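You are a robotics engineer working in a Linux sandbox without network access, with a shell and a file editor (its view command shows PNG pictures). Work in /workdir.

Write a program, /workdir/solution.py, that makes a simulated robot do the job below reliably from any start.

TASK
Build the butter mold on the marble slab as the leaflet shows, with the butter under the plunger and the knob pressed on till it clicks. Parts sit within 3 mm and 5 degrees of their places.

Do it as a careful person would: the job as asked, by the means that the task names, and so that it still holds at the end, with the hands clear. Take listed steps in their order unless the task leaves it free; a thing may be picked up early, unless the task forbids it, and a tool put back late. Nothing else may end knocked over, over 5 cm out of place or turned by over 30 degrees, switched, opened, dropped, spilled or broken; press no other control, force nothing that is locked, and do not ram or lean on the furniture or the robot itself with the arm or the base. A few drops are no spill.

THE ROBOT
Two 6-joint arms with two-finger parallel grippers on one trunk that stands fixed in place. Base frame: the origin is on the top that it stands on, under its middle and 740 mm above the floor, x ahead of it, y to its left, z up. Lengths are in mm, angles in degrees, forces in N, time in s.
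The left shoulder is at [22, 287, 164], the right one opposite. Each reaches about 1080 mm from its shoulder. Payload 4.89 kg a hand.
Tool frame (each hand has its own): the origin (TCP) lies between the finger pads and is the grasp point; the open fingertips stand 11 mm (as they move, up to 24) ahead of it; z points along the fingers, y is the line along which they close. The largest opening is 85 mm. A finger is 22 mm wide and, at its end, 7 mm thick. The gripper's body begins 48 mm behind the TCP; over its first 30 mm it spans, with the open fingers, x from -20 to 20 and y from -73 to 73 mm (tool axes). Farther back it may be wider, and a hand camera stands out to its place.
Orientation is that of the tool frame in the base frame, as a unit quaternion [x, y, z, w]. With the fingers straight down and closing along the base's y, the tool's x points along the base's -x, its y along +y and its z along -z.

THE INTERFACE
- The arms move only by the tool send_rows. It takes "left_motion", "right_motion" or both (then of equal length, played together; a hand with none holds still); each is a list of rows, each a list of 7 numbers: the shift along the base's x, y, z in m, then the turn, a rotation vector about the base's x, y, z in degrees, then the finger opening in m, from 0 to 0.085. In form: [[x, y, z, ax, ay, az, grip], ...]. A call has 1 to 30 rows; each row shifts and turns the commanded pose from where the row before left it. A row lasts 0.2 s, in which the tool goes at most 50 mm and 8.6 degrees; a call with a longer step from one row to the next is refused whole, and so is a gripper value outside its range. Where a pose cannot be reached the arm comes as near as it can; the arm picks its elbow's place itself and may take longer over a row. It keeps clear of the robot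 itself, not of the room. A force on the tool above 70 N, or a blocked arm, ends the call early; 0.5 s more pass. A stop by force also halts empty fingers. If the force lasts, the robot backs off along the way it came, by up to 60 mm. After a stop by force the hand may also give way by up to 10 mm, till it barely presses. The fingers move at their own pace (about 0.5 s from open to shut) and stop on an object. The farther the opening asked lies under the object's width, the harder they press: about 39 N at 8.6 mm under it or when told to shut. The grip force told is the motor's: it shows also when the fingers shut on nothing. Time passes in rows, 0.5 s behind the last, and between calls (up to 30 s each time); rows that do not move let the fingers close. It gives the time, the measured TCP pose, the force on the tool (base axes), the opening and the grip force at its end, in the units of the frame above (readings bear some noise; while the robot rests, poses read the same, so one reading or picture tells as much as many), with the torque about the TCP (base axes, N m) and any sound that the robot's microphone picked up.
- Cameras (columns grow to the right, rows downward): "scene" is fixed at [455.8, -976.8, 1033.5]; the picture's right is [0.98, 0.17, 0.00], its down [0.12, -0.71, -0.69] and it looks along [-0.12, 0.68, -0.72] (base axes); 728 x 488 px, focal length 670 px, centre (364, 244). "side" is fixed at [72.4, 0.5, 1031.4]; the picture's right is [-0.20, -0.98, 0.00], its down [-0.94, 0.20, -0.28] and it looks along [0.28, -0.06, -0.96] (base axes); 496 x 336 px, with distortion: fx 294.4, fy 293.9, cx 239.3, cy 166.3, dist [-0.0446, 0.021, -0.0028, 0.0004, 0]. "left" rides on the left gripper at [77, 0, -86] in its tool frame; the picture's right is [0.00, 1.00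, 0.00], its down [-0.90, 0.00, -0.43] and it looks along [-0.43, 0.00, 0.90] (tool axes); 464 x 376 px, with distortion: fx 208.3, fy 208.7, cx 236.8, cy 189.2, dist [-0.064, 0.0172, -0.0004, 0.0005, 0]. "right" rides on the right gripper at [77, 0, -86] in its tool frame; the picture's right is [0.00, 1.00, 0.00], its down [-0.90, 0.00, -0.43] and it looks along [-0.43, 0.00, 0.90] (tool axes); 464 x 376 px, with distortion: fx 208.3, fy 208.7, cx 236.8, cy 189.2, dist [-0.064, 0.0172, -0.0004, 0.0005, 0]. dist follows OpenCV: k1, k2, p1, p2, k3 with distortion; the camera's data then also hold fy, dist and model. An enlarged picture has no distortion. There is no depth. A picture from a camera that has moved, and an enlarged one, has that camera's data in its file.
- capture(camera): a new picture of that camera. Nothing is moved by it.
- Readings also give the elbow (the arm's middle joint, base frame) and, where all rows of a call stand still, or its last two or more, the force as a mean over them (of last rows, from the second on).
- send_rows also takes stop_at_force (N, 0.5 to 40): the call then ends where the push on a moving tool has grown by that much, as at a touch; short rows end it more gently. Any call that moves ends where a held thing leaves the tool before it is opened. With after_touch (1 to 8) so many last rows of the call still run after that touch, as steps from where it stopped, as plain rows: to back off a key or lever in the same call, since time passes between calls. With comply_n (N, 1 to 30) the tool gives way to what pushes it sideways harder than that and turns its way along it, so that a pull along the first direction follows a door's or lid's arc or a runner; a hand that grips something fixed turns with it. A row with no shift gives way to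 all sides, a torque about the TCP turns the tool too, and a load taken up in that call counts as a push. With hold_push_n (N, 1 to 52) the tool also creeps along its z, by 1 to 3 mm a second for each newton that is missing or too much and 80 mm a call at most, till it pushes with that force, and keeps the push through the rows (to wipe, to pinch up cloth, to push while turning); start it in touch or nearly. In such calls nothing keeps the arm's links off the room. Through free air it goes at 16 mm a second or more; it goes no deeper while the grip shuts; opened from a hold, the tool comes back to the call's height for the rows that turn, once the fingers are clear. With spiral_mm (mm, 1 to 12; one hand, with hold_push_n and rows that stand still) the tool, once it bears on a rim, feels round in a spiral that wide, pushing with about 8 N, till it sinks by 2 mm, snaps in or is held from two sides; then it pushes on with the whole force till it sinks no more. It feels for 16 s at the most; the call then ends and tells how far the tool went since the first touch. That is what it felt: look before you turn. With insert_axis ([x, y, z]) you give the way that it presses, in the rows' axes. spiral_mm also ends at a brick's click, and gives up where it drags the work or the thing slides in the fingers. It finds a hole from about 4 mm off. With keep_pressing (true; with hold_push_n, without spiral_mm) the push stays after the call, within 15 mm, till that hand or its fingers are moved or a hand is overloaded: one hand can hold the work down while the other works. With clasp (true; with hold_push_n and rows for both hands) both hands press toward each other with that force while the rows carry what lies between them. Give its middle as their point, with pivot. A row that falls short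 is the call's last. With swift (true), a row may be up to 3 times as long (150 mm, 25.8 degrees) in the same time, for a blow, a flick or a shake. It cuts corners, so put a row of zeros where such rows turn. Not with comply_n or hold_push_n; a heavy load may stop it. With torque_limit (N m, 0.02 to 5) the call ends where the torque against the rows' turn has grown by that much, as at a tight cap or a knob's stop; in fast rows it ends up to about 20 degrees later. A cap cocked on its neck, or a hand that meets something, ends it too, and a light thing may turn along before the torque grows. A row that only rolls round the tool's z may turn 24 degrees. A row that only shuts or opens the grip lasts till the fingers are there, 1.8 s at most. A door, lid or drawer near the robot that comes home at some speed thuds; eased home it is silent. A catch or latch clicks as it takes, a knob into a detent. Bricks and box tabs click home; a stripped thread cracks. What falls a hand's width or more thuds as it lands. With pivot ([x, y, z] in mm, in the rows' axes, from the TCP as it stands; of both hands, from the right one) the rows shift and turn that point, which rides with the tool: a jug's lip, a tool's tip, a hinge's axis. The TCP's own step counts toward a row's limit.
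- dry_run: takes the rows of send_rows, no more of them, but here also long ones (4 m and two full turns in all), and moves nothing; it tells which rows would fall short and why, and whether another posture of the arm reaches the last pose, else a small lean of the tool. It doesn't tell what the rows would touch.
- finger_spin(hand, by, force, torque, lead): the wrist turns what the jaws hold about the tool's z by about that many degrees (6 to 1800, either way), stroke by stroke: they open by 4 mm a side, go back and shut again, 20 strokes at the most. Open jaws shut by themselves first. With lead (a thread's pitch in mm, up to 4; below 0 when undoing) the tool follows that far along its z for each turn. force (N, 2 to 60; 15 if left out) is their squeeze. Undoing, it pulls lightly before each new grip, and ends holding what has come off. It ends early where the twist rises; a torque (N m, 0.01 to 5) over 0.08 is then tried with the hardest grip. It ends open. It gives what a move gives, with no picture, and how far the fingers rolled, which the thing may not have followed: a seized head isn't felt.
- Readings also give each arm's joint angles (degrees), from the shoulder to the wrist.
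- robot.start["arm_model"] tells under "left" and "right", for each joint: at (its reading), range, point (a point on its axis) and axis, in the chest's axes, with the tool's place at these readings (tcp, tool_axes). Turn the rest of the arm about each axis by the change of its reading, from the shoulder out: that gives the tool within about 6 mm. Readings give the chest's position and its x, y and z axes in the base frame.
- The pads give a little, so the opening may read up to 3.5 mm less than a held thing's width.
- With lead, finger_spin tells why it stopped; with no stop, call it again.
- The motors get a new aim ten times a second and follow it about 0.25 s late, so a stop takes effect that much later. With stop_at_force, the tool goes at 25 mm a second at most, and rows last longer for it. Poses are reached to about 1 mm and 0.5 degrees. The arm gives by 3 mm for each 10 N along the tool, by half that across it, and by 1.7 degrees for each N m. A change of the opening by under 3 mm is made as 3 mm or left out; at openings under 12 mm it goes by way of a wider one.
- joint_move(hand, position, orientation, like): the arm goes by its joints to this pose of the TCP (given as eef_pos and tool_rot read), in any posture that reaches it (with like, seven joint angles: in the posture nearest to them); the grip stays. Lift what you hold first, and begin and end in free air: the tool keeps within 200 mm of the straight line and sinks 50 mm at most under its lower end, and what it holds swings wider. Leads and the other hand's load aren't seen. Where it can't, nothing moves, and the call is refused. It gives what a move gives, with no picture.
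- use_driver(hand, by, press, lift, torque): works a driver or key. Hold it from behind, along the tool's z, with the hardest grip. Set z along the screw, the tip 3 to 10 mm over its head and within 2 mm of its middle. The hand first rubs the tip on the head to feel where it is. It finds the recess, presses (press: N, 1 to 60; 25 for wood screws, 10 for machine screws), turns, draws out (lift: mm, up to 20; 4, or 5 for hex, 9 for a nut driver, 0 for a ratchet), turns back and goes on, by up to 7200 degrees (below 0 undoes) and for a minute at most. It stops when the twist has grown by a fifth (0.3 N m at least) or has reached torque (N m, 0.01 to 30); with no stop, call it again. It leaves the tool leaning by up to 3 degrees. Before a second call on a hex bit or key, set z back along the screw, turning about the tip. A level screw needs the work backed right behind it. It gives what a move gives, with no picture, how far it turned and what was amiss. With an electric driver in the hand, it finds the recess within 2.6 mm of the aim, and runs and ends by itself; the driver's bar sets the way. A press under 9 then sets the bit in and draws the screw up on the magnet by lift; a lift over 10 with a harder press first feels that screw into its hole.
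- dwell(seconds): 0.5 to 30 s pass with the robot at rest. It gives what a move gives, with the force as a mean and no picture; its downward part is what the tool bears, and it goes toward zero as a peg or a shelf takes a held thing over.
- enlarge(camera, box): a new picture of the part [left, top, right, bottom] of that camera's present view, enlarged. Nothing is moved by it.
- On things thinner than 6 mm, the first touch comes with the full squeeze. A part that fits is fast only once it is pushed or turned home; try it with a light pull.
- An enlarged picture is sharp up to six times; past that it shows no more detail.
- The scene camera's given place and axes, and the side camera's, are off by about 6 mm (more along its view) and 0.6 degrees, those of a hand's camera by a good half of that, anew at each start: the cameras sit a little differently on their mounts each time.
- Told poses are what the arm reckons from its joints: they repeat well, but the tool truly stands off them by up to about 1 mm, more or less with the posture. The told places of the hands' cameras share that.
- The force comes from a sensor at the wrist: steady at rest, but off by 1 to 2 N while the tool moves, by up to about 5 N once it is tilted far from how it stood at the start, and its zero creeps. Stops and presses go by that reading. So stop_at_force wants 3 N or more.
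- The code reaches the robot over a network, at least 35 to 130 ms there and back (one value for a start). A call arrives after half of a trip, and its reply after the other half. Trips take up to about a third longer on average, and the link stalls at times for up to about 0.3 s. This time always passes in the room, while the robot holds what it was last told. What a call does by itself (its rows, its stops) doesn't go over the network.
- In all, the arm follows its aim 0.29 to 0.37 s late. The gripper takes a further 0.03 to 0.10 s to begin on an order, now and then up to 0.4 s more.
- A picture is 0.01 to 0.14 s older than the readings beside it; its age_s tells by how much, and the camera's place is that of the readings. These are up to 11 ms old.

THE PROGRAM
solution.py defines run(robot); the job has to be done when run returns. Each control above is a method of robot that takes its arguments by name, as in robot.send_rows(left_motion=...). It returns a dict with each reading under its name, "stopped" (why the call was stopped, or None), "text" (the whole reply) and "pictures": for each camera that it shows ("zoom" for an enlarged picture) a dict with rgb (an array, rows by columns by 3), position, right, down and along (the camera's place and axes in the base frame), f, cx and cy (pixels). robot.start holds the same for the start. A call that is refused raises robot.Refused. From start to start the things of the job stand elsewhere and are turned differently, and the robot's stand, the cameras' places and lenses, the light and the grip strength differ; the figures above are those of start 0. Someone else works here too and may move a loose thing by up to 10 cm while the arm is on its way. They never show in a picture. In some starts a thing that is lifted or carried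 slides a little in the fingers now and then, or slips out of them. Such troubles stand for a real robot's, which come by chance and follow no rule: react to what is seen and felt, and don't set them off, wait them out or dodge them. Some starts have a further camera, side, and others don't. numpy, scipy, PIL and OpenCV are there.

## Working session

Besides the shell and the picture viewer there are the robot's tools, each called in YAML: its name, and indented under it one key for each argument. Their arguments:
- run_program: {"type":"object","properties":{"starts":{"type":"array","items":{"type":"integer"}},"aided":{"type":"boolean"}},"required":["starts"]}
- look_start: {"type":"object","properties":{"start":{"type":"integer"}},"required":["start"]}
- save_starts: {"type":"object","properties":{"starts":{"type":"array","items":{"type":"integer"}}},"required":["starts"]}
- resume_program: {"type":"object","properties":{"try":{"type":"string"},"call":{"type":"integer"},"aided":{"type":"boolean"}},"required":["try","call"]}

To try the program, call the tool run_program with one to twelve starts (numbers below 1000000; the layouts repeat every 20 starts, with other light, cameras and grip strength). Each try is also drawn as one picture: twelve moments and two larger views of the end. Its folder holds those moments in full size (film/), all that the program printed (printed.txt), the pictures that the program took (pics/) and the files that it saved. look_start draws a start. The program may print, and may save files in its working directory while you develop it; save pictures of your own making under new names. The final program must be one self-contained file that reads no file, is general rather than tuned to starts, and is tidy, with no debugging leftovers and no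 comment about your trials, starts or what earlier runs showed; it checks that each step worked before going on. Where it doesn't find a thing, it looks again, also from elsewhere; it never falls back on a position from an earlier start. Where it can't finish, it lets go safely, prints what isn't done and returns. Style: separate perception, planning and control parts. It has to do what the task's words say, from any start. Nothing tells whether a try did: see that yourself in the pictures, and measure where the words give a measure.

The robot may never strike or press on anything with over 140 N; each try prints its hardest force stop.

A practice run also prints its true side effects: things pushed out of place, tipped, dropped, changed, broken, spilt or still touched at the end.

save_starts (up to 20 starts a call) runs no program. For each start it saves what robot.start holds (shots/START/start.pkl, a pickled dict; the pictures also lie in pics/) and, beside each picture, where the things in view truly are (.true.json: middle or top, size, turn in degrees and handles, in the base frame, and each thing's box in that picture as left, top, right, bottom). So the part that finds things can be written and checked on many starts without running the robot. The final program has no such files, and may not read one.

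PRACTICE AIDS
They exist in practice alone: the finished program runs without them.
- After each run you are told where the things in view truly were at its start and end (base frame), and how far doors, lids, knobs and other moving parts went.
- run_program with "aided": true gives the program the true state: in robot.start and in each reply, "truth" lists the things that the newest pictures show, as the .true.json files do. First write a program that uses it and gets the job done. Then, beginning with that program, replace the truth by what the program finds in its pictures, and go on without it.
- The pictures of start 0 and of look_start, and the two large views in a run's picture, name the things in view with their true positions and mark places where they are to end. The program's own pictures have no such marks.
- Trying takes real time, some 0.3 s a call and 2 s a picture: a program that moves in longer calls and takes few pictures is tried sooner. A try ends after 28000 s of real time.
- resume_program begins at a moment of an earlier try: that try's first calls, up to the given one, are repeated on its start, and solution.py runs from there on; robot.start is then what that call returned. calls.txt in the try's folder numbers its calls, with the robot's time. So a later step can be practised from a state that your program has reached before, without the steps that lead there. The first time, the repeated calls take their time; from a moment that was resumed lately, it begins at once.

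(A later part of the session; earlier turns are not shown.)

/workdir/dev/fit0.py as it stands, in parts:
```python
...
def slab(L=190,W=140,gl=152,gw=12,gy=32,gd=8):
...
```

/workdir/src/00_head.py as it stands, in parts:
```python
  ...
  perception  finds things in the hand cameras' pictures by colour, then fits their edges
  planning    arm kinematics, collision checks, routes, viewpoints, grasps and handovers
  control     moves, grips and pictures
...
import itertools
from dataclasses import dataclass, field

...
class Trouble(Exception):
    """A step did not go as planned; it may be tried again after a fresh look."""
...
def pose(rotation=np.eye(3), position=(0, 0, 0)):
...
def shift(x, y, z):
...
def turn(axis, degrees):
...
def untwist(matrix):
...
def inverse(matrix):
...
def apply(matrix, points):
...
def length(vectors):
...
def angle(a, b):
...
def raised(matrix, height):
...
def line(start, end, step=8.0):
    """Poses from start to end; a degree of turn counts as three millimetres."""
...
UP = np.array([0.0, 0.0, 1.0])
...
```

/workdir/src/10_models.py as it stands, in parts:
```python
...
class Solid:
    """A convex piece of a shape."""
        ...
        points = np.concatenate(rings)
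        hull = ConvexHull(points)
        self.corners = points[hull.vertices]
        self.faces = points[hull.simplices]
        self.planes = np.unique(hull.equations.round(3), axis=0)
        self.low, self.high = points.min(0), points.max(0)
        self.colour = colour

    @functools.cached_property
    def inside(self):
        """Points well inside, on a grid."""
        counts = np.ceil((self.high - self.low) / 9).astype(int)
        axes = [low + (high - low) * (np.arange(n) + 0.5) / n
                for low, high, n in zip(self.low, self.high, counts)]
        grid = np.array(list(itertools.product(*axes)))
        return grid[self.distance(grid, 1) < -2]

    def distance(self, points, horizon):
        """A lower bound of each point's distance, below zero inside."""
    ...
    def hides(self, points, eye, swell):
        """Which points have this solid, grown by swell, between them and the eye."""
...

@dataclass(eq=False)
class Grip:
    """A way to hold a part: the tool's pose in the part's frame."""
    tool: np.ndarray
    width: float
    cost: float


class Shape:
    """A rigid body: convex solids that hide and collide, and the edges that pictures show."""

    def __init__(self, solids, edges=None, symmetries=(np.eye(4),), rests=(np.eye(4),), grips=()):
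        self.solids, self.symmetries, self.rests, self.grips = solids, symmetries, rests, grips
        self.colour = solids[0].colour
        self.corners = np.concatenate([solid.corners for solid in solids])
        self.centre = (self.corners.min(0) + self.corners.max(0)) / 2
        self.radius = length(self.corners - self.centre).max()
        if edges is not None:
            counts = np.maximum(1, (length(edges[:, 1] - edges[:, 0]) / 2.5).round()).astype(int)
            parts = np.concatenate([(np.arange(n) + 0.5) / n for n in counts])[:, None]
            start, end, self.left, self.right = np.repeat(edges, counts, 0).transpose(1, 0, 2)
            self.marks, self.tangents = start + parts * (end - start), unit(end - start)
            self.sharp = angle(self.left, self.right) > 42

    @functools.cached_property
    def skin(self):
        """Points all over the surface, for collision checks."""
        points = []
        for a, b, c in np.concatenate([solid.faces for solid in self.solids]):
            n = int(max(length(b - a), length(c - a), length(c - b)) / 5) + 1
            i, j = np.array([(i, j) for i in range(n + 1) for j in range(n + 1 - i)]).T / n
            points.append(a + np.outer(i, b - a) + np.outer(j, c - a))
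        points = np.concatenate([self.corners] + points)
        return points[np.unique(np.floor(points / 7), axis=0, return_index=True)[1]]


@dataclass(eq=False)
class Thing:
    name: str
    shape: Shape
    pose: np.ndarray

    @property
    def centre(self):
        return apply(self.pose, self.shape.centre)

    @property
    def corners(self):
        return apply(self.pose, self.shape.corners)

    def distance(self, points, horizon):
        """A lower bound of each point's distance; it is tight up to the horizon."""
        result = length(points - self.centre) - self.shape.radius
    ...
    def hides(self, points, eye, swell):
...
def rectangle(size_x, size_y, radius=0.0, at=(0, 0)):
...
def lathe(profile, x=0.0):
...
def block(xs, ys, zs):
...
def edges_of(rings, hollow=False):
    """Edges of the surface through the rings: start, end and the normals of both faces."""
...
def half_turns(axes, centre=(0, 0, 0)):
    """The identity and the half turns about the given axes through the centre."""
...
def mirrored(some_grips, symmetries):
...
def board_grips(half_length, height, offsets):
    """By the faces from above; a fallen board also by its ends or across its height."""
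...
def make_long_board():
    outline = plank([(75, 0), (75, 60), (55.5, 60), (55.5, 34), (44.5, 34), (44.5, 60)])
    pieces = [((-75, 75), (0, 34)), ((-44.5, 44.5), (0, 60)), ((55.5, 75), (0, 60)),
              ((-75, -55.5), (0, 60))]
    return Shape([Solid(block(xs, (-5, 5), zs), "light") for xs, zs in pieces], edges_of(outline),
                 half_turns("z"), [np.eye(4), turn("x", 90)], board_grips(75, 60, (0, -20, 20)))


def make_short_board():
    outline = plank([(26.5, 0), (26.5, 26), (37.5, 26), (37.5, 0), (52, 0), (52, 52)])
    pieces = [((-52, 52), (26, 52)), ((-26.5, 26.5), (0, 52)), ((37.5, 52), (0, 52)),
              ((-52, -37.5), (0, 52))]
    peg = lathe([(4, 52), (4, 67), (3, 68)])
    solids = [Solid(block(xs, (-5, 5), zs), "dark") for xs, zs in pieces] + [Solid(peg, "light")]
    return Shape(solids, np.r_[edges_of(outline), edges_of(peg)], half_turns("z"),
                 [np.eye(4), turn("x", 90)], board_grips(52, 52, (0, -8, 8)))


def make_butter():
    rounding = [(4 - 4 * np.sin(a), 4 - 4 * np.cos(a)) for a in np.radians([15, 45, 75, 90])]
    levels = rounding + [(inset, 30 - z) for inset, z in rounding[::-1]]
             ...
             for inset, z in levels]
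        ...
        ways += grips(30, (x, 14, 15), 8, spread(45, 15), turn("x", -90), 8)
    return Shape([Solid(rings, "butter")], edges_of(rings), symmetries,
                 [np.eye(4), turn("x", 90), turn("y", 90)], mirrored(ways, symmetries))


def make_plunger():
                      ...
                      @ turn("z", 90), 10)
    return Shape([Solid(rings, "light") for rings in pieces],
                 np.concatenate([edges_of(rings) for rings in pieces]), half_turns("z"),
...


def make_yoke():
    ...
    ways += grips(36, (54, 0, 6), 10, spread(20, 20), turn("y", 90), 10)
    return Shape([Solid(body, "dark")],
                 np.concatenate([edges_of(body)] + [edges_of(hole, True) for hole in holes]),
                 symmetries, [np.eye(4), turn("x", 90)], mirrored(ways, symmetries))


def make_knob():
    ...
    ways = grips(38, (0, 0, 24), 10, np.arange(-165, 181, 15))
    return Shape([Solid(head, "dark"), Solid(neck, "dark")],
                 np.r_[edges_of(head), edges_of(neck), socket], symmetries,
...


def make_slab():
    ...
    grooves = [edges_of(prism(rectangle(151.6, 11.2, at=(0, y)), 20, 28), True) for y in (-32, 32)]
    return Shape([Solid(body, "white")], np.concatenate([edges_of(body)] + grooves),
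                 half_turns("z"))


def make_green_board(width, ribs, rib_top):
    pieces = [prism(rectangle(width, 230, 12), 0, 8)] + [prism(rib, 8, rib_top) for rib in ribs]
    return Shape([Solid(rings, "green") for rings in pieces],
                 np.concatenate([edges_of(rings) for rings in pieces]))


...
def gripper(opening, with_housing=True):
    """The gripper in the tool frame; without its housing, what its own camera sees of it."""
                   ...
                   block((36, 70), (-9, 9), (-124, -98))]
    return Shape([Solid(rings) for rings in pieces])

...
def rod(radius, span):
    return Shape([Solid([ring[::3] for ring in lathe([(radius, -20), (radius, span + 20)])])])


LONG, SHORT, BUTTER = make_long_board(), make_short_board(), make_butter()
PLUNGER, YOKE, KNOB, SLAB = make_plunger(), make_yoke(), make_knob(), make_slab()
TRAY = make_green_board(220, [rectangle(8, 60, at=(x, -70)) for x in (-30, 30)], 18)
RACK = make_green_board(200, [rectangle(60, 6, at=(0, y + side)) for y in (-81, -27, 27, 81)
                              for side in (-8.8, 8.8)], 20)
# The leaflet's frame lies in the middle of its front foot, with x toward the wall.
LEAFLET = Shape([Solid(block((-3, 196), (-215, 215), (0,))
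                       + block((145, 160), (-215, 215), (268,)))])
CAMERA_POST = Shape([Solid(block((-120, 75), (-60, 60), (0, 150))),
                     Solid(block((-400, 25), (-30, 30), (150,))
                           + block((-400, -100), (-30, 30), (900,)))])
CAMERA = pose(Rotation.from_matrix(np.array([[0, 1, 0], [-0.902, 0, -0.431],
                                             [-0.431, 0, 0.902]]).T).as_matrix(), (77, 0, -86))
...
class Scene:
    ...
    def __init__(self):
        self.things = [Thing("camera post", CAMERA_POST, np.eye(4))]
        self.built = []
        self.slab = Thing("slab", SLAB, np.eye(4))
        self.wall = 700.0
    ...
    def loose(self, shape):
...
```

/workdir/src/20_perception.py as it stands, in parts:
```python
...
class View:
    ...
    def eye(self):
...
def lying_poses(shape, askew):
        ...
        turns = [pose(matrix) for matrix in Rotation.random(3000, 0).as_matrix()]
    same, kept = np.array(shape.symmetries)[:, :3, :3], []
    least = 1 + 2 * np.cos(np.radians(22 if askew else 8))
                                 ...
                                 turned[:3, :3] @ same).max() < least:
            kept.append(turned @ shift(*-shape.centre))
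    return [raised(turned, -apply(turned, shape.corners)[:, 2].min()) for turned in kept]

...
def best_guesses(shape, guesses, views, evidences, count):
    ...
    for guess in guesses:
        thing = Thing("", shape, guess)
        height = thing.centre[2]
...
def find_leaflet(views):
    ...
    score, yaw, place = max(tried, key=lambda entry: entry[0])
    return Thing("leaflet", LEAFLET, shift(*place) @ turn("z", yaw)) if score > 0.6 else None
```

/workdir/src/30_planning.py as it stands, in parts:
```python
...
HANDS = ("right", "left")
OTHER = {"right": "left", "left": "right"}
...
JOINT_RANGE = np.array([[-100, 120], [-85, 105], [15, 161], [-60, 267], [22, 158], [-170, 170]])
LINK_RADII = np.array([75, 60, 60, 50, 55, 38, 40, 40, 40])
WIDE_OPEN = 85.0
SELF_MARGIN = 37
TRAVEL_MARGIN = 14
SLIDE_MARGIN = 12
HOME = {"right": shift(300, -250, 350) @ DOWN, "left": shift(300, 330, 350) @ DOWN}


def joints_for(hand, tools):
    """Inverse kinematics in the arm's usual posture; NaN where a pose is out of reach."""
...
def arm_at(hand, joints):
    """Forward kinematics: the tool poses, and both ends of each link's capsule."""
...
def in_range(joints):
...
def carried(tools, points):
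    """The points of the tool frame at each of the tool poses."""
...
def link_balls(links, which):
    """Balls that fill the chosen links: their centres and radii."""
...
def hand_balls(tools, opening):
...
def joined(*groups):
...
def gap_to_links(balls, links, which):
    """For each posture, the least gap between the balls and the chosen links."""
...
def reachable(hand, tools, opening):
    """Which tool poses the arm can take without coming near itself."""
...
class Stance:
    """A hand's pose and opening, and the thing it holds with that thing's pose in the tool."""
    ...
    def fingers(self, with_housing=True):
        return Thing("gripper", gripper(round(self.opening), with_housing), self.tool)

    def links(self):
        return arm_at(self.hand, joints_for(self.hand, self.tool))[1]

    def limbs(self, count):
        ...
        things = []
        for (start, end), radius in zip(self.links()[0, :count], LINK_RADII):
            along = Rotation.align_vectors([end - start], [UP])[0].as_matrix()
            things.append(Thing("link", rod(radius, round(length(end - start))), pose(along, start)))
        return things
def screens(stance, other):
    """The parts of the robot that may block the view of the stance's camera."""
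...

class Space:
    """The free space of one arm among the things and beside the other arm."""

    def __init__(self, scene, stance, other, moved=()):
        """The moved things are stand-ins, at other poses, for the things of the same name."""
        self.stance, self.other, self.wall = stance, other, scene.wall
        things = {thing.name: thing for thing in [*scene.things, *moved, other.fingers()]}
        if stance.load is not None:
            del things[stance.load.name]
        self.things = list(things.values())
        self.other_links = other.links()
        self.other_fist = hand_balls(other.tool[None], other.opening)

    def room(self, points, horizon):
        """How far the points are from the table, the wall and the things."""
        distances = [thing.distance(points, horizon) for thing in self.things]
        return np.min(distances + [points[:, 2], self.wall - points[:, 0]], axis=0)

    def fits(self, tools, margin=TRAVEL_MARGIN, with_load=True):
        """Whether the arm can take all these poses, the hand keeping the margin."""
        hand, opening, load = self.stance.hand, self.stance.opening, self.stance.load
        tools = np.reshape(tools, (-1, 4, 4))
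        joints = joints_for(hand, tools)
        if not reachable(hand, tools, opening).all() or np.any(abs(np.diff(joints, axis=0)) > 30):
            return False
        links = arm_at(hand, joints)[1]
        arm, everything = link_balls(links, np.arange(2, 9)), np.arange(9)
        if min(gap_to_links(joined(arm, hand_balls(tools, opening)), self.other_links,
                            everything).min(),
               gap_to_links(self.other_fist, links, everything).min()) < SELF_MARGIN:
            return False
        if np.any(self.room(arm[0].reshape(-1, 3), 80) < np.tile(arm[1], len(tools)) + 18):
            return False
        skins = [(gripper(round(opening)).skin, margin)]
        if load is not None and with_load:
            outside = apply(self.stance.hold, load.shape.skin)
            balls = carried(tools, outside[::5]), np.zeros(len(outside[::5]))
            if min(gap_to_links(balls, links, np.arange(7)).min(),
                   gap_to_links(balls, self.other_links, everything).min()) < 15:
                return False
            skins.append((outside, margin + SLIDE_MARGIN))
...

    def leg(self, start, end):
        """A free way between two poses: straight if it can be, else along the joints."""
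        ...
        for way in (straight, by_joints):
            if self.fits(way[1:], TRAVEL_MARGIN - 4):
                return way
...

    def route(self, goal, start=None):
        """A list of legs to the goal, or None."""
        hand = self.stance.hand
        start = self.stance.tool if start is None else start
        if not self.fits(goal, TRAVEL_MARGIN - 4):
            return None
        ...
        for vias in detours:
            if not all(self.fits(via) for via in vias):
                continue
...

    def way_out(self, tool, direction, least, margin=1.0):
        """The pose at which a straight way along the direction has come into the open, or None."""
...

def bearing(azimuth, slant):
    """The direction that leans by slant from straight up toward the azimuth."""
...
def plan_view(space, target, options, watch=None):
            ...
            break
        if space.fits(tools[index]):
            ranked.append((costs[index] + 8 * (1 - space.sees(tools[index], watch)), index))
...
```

```bash
cd /workdir; cp -r src /tmp/src_v1; python3 - <<'EOF'
import re
p='src/10_models.py'; s=open(p).read()
def rep(a,b,n=1):
    global s
    assert s.count(a)>=1,(a,s.count(a))
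    if n==1: assert s.count(a)==1,(a,s.count(a))
    s=s.replace(a,b)
rep('''    """A rigid body: convex solids that hide and collide, and the edges that pictures show."""

    def __init__(self, solids, edges=None, symmetries=(np.eye(4),), rests=(np.eye(4),), grips=()):
        self.solids, self.symmetries, self.rests, self.grips = solids, symmetries, rests, grips
        self.colour = solids[0].colour
''','''    """A rigid body: convex solids that hide and collide, and the edges that pictures show.

    The rests are the ways in which it can lie on the table, the handiest one first.
    """

    def __init__(self, name, solids, edges=None, symmetries=(np.eye(4),), rests=(np.eye(4),),
                 grips=()):
        self.name, self.solids, self.colour = name, solids, solids[0].colour
        self.symmetries, self.rests, self.grips = np.array(symmetries), rests, grips
''')
rep('''        return points[np.unique(np.floor(points / 7), axis=0, return_index=True)[1]]

''','''        return points[np.unique(np.floor(points / 7), axis=0, return_index=True)[1]]

    def grounded(self, turned):
        """The pose with that turn, the middle over the origin and the lowest point at zero."""
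        centred = turned @ shift(*-self.centre)
        return raised(centred, -apply(centred, self.corners)[:, 2].min())

''')
rep('''class Thing:
    name: str
    shape: Shape
    pose: np.ndarray

''','''class Thing:
    shape: Shape
    pose: np.ndarray = field(default_factory=lambda: np.eye(4))

    def __str__(self):
        return self.shape.name

''')
rep('''    return Shape([Solid(block(xs, (-5, 5), zs), "light") for xs, zs in pieces], edges_of(outline),
                 half_turns("z"), [np.eye(4), turn("x", 90)], board_grips(75, 60, (0, -20, 20)))
''','''    return Shape("long board", [Solid(block(xs, (-5, 5), zs), "light") for xs, zs in pieces],
                 edges_of(outline), half_turns("z"), BLOCK_RESTS,
                 board_grips(75, 60, (0, -20, 20)))
''')
rep('''    return Shape(solids, np.r_[edges_of(outline), edges_of(peg)], half_turns("z"),
                 [np.eye(4), turn("x", 90)], board_grips(52, 52, (0, -8, 8)))
''','''    return Shape("short board", solids, np.r_[edges_of(outline), edges_of(peg)], half_turns("z"),
                 BLOCK_RESTS, board_grips(52, 52, (0, -8, 8)))
''')
rep('''    return Shape([Solid(rings, "butter")], edges_of(rings), symmetries,
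                 [np.eye(4), turn("x", 90), turn("y", 90)], mirrored(ways, symmetries))
''','''    return Shape("butter", [Solid(rings, "butter")], edges_of(rings), symmetries, BLOCK_RESTS,
                 mirrored(ways, symmetries))
''')
rep('''    return Shape([Solid(rings, "light") for rings in pieces],''','''    return Shape("plunger", [Solid(rings, "light") for rings in pieces],''')
rep('''    return Shape([Solid(body, "dark")],''','''    return Shape("yoke", [Solid(body, "dark")],''')
rep('''symmetries, [np.eye(4), turn("x", 90)], mirrored(ways, symmetries))''','''symmetries, BLOCK_RESTS, mirrored(ways, symmetries))''')
rep('''    return Shape([Solid(head, "dark"), Solid(neck, "dark")],''','''    return Shape("knob", [Solid(head, "dark"), Solid(neck, "dark")],''')
rep('''    return Shape([Solid(body, "white")], np''','''    return Shape("slab", [Solid(body, "white")], np''')
rep('def make_green_board(width,','def make_green_board(name, width,')
rep('''    return Shape([Solid(rings, "green")''','''    return Shape(name, [Solid(rings, "green")''')
rep('''    return Shape([Solid(rings) for rings in pieces])''','''    return Shape("gripper", [Solid(rings) for rings in pieces])''')
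rep('''    return Shape([Solid([ring[::3] for ring in lathe([(radius, -20), (radius, span + 20)])])])
''','''    rings = lathe([(radius, -20), (radius, span + 20)])
    return Shape("link", [Solid([ring[::3] for ring in rings])])
''')
rep('''LONG, SHORT, BUTTER = make''','''BLOCK_RESTS = (np.eye(4), turn("y", 90), turn("x", 90))
LONG, SHORT, BUTTER = make''')
rep('''TRAY = make_green_board(220,''','''TRAY = make_green_board("tray", 220,''')
rep('''RACK = make_green_board(200, [rectangle(60, 6, at=(0, y + side)) for y in (-81, -27, 27, 81)
                              for side in (-8.8, 8.8)], 20)''','''RACK = make_green_board("rack", 200, [rectangle(60, 6, at=(0, y + side))
                                      for y in (-81, -27, 27, 81) for side in (-8.8, 8.8)], 20)''')
rep('''LEAFLET = Shape([Solid(block((-3, 196), (-215, 215), (0,))
                       + block((145, 160), (-215, 215), (268,)))])
CAMERA_POST = Shape([Solid(block((-120, 75), (-60, 60), (0, 150))),
                     Solid(block((-400, 25), (-30, 30), (150,))
                           + block((-400, -100), (-30, 30), (900,)))])''','''LEAFLET = Shape("leaflet", [Solid(block((-3, 196), (-215, 215), (0,))
                                  + block((145, 160), (-215, 215), (268,)))])
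CAMERA_POST = Shape("camera post", [Solid(block((-120, 75), (-60, 60), (0, 150))),
                                    Solid(block((-400, 25), (-30, 30), (150,))
                                          + block((-400, -100), (-30, 30), (900,)))])''')
rep('''[Thing("camera post", CAMERA_POST, np.eye(4))]''','[Thing(CAMERA_POST)]')
rep('''Thing("slab", SLAB, np.eye(4))''','Thing(SLAB)')
open(p,'w').write(s)

p='src/20_perception.py'; s=open(p).read()
rep('''    same, kept = np.array(shape.symmetries)[:, :3, :3], []''','''    same, kept = shape.symmetries[:, :3, :3], []''')
rep('''            kept.append(turned @ shift(*-shape.centre))
    return [raised(turned, -apply(turned, shape.corners)[:, 2].min()) for turned in kept]''','''            kept.append(turned)
    return [shape.grounded(turned) for turned in kept]''')
rep('Thing("", shape, guess)','Thing(shape, guess)')
rep('Thing("leaflet", LEAFLET, ','Thing(LEAFLET, ')
open(p,'w').write(s)

p='src/30_planning.py'; s=open(p).read()
rep('Thing("gripper", gripper(','Thing(gripper(')
rep('Thing("link", rod(','Thing(rod(')
rep('''SLIDE_MARGIN = 12
''','''SLIDE_MARGIN = 12
TRAVEL_FLOOR = 62       # with the margin, this clears any loose part, wherever it has been put
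''')
i=s.index('class Space:'); j=s.index('    def leg(self')
s=s[:i]+'''class Space:
    """The free space of one arm among the things, beside the other arm in any of its stances."""

    def __init__(self, scene, stance, others, moved=None):
        """Moved maps things to poses at which they are to be thought of instead."""
        self.stance, self.others, self.wall = stance, others, scene.wall
        self.things = [Thing(thing.shape, (moved or {}).get(thing, thing.pose))
                       for thing in scene.things if thing is not stance.load]
        self.things += [other.fingers() for other in others]

    def room(self, points, horizon, floor=0):
        """How far the points are from the floor, the wall and the things."""
        distances = [thing.distance(points, horizon) for thing in self.things]
        return np.min(distances + [points[:, 2] - floor, self.wall - points[:, 0]], axis=0)

    def clears(self, tools, skin, margin, floor):
        return all(self.room(carried(some, skin).reshape(-1, 3), margin + 1, floor).min() >= margin
                   for some in np.array_split(tools, len(tools) // 8 + 1))

    def fits(self, tools, margin, floor=0):
        """Whether the arm can take all these poses, the gripper keeping the margin."""
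        hand, opening = self.stance.hand, self.stance.opening
        tools = np.reshape(tools, (-1, 4, 4))
        joints = joints_for(hand, tools)
        if not reachable(hand, tools, opening).all() or np.any(abs(np.diff(joints, axis=0)) > 30):
            return False
        links = arm_at(hand, joints)[1]
        arm = link_balls(links, ALL_LINKS[2:])
        limb = joined(arm, hand_balls(tools, opening))
        for other in self.others:
            fist = hand_balls(other.tool[None], other.opening)
            if min(gap_to_links(limb, other.links, ALL_LINKS).min(),
                   gap_to_links(fist, links, ALL_LINKS).min()) < SELF_MARGIN:
                return False
        if np.any(self.room(arm[0].reshape(-1, 3), 80) < np.tile(arm[1], len(tools)) + 18):
            return False
        return self.clears(tools, gripper(round(opening)).skin, margin, floor)

    def is_open(self, tools, margin=TRAVEL_MARGIN):
        """Whether hand and load can travel through these poses, high over all loose parts."""
        tools, stance = np.reshape(tools, (-1, 4, 4)), self.stance
        if not self.fits(tools, margin, TRAVEL_FLOOR):
            return False
        if stance.load is None:
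            return True
        skin = apply(stance.hold, stance.load.shape.skin)
        balls = carried(tools, skin[::5]), np.zeros(len(skin[::5]))
        own = arm_at(stance.hand, joints_for(stance.hand, tools))[1]
        gaps = [gap_to_links(balls, other.links, ALL_LINKS).min() for other in self.others]
        return (min(gap_to_links(balls, own, ALL_LINKS[:7]).min(), *gaps) > 15
                and self.clears(tools, skin, margin + SLIDE_MARGIN, TRAVEL_FLOOR - SLIDE_MARGIN))

'''+s[j:]
rep('''LINK_RADII = np.array([75, 60, 60, 50, 55, 38, 40, 40, 40])
''','''LINK_RADII = np.array([75, 60, 60, 50, 55, 38, 40, 40, 40])
ALL_LINKS = np.arange(9)
''')
rep('''    def links(self):
''','''    @functools.cached_property
    def links(self):
''')
rep('self.links()[0, :count]','self.links[0, :count]')
rep('self.fits(way[1:], TRAVEL_MARGIN - 4)','self.is_open(way[1:], TRAVEL_MARGIN - 4)')
rep('self.fits(goal, TRAVEL_MARGIN - 4)','self.is_open(goal, TRAVEL_MARGIN - 4)')
rep('self.fits(via)','self.is_open(via)')
rep('''    def route(self, goal, start=None):
        """A list of legs to the goal, or None."""
        hand = self.stance.hand
        start = self.stance.tool if start is None else start
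''','''    def route(self, goal):
        """A list of legs to the goal, or None."""
        hand, start = self.stance.hand, self.stance.tool
''')
i=s.index('    def way_out('); j=s.index('def bearing(')
s=s[:i]+'''    def way_out(self, directions, least, margin):
        """Where a straight way, along the first direction that does, is in the open; or None."""
        for direction in directions:
            ends = (shift(*(distance * direction)) @ self.stance.tool
                    for distance in range(least, least + 150, 12))
            end = next((end for end in ends if self.is_open(end)), None)
            if end is not None and self.fits(line(self.stance.tool, end), margin):
                return end
        return None

    def sees(self, tool, points):
        """The share of the points that nothing hides from the camera at this tool pose."""
        robot = screens(Stance(self.stance.hand, tool, self.stance.opening), self.others[0])
        return 1 - np.any([thing.hides(points, (tool @ CAMERA)[:3, 3], -0.5)
                           for thing in self.things + robot], axis=0).mean()


'''+s[j:]
rep('space.fits(tools[index])','space.is_open(tools[index])')
i=s.index('@dataclass\nclass Access:')
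s=s[:i]+'''@dataclass
class Access:
    """How a hand comes at a part, to take it or to leave it.

    With the fingers at the opening, it moves straight between outside and the tool pose;
    with the part in its fingers, straight between the tool pose and above.
    """
    tool: np.ndarray
    opening: float
    outside: np.ndarray
    above: np.ndarray


def access(scene, stance, other, part_pose, rise, margin):
    """The access to the stance's load at that pose, or None."""
    tool = part_pose @ inverse(stance.hold)
    for play in (20, 13, 8):
        opening = min(stance.opening + play, WIDE_OPEN)
        empty = Space(scene, Stance(stance.hand, tool, opening), [other], {stance.load: part_pose})
        if empty.fits(tool, margin):
            outside = empty.way_out((-tool[:3, 2], UP), 45, margin)
            above = Space(scene, replace(stance, tool=tool), [other]).way_out([UP], rise, margin)
            if outside is not None and above is not None:
                return Access(tool, opening, outside, above)
    return None


def strain(hand, tools):
    """A cost for each tool pose: it grows with the lean and near the ends of the joints' ranges."""
    joints, lean = joints_for(hand, tools), angle(tools[:, :3, 2], -UP)
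    reserve = np.minimum(joints - JOINT_RANGE[:, 0], JOINT_RANGE[:, 1] - joints).min(1)
    cost = lean / 30 + (20 - reserve).clip(min=0) / 6 + abs(joints[:, 5]) / 300
    usable = in_range(joints) & (lean < 95)
    usable[usable] = reachable(hand, tools[usable], 40)
    return np.where(usable, cost, np.inf)


@dataclass
class Goal:
    """The poses of which a part is to get one, on a straight way down from entry above it.

    The fingers stay above the brim; where they have to, they let the part fall the rest.
    """
    poses: np.ndarray
    entry: float
    brim: float = 0.0

    def release(self, target, stance):
        fingers = [solid.corners for solid in gripper(round(stance.opening)).solids]
        lowest = apply(target @ inverse(stance.hold), np.concatenate(fingers))[:, 2].min()
        return raised(target, max(0, self.brim - lowest))


def seating(scene, step):
    seat = scene.seat(step)
    brim = seat[2, 3] + step.entry + 2 if step.shape is BUTTER else 0
    return Goal(seat @ step.shape.symmetries, step.entry, brim)


def free_spots(scene, part):
    """The roomiest spots on the table and the tray that lie apart and near the slab."""
    spots = [(x, y, 0) for x in range(160, 480, 20) for y in range(-380, 400, 20)]
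    for tray in scene.loose(TRAY):
        spots += list(apply(tray.pose, [(x, y, 8) for x in (-40, 0, 40) for y in (10, 40)]))
    spots = np.array(spots, float)
    room = np.min([thing.distance(spots + 2 * UP, 150) for thing in scene.things
                   if thing is not part and thing.shape is not TRAY], axis=0)
    for tray in scene.loose(TRAY):
        room = np.where(spots[:, 2] < 4, np.minimum(room, tray.distance(spots, 150)), room)
    chosen = []
    for index in np.argsort(length(spots - scene.slab.centre) / 8 - room.clip(max=110)):
        if room[index] > 35 and all(length(spots[index] - spot) > 70 for spot in chosen):
            chosen.append(spots[index])
    return chosen[:7]


def parking(scene, part, rest):
    """The goal of laying the part down on a free spot, in that way of resting."""
    shape, others = part.shape, [thing for thing in scene.things if thing is not part]
    lying = [shift(*spot) @ turn("z", yaw) @ shape.grounded(rest)
             for spot in free_spots(scene, part) for yaw in range(0, 360, 30)]
    clear = [place for place in lying if all(
        thing.distance(apply(raised(place, 9), shape.skin), 9).min() > 8 for thing in others)]
    return Goal((np.reshape(clear, (-1, 1, 4, 4)) @ shape.symmetries).reshape(-1, 4, 4), 5)


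def plan_placing(scene, stance, other, goal):
    """For the part in the hand: the cheapest of the goal's poses and its access; or None."""
    costs = strain(stance.hand, goal.poses @ inverse(stance.hold))
    for index in np.argsort(costs)[:min(12, np.isfinite(costs).sum())]:
        target = goal.poses[index]
        way = access(scene, stance, other, goal.release(target, stance), round(goal.entry) + 20, 0.8)
        if way:
            return target, way
    return None


def plan_pick(scene, parts, goal):
    """The cheapest grip with which a hand can take one of the parts and bring it to the goal."""
    options = []
    for hand, part in itertools.product(HANDS, parts):
        taking = strain(hand, part.pose @ np.array([grip.tool for grip in part.shape.grips]))
        for cost, grip in zip(taking, part.shape.grips):
            tool = part.pose @ grip.tool
            if np.isfinite(cost) and apply(tool, gripper(grip.width).corners)[:, 2].min() > 0:
                cost += grip.cost + length(part.centre - HOME[hand][:3, 3]) / 200
                cost += strain(hand, goal.poses @ grip.tool).min(initial=np.inf)
                options.append((cost, Stance(hand, tool, grip.width, part, inverse(grip.tool))))
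    options = sorted((option for option in options if np.isfinite(option[0])), key=lambda o: o[0])
    for margin, (_, stance) in itertools.product((3.0, 1.0), options[:120]):
        other = Stance(OTHER[stance.hand], HOME[OTHER[stance.hand]], WIDE_OPEN)
        way = access(scene, stance, other, stance.load.pose, 30, margin)
        if way and plan_placing(scene, stance, other, goal):
            return stance, way
    return None


def goals_for(scene, step, part):
    """The part's seat; failing that, places from which it can be taken with another grip."""
    yield seating(scene, step)
    for rest in step.shape.rests:
        yield parking(scene, part, rest)

'''
open(p,'w').write(s)
p='src/00_head.py'; s=open(p).read()
rep('import dataclass, field','import dataclass, field, replace')
rep('grasps and handovers','grasps and regrasps')
open(p,'w').write(s)
EOF
cat > src/40_control.py <<'EOF'

# ======================================================================================
# Control
# ======================================================================================

STILL = np.zeros(6)


def steps_between(tools):
    """The shifts and turns, in base axes, that lead from each pose to the next."""
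    turns = Rotation.from_matrix(tools[1:, :3, :3] @ tools[:-1, :3, :3].transpose(0, 2, 1))
    return np.c_[np.diff(tools[:, :3, 3], axis=0), turns.as_rotvec(degrees=True)]


class Arms:
    """Sends rows to the robot and keeps its latest readings."""

    def __init__(self, robot):
        self.robot = robot
        self.reading = dict(robot.start)
        self.asked = {hand: self.gap(hand) for hand in HANDS}
        self.clicks = 0

    def tool(self, hand):
        return pose(Rotation.from_quat(self.reading[f"{hand}_tool_rot"]).as_matrix(),
                    self.reading[f"{hand}_eef_pos"])

    def gap(self, hand):
        return float(np.clip(self.reading[f"{hand}_finger_gap"], 0, WIDE_OPEN))

    def grips_something(self, hand):
        return self.gap(hand) > self.asked[hand] + 0.8

    def send(self, hand, steps, **options):
        """Runs steps of a shift and a turn in base axes; tells whether a stop ended them."""
        rows = [[*map(float, np.r_[step[:3] / 1000, step[3:]]), self.asked[hand] / 1000]
                for step in steps]
        for first in range(0, len(rows), 30):
            try:
                reply = self.robot.send_rows(**{f"{hand}_motion": rows[first:first + 30]}, **options)
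            except self.robot.Refused as refusal:
                raise Trouble(f"a move of the {hand} hand was refused: {refusal}") from refusal
            self.reading.update(reply)
            self.clicks += sum(text.startswith("heard") and "click" in text
                               for text in reply["text"].splitlines())
            if reply["stopped"]:
                return True
        return False

    def travel(self, hand, legs, pace=40.0):
        """Follows the legs at the pace (mm a row), pausing so as not to cut their corners."""
        steps = []
        for leg in legs:
            fine = steps_between(leg)
            effort = np.maximum(length(fine[:, :3]) / pace, length(fine[:, 3:]) / min(8, pace / 4))
            every = max(1, int(1 / max(effort.max(), 1e-6)))
            stops = leg[np.unique(np.r_[np.arange(0, len(leg), every), len(leg) - 1])]
            steps += [*steps_between(stops), STILL]
        if self.send(hand, steps + [STILL]):
            raise Trouble(f"the {hand} hand {self.reading['stopped']}")
        miss = untwist(inverse(legs[-1][-1]) @ self.tool(hand))
        if length(miss[:3]) > 8 or length(miss[3:]) > 3:
            raise Trouble(f"the {hand} hand did not get where it was sent")

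    def glide(self, hand, goal, pace=15.0):
        self.travel(hand, [line(self.tool(hand), goal, pace / 2)], pace)

    def feel(self, hand, goal, force, pace=4.0):
        """Goes straight to the goal unless it meets the force; tells whether it did meet it."""
        return self.send(hand, steps_between(line(self.tool(hand), goal, pace)), stop_at_force=force)

    def settle(self, hand, goal):
        """Nudges the tool until its reading is at the goal; small steps stick in the joints."""
        for share in (1.0, 0.7, 0.7):
            miss = steps_between(np.array([self.tool(hand), goal]))[0]
            if length(miss[:2]) < 0.35 and abs(miss[2]) < 1 and length(miss[3:]) < 0.3:
                return
            self.send(hand, [*steps_between(line(self.tool(hand), goal, 5)) * share, STILL])

    def push_down(self, hand, force, **options):
        self.send(hand, [STILL] * 10, hold_push_n=force, insert_axis=[0, 0, -1], **options)

    def set_fingers(self, hand, opening):
        opening = float(np.clip(opening, 0, WIDE_OPEN))
        if abs(opening - self.asked[hand]) > 1:
            self.asked[hand] = opening
            self.send(hand, [STILL] * 2)

    def picture(self, hand, box):
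        return self.robot.enlarge(camera=hand, box=[int(round(v)) for v in box])["pictures"]["zoom"]

EOF
```

```text
(no output)
```

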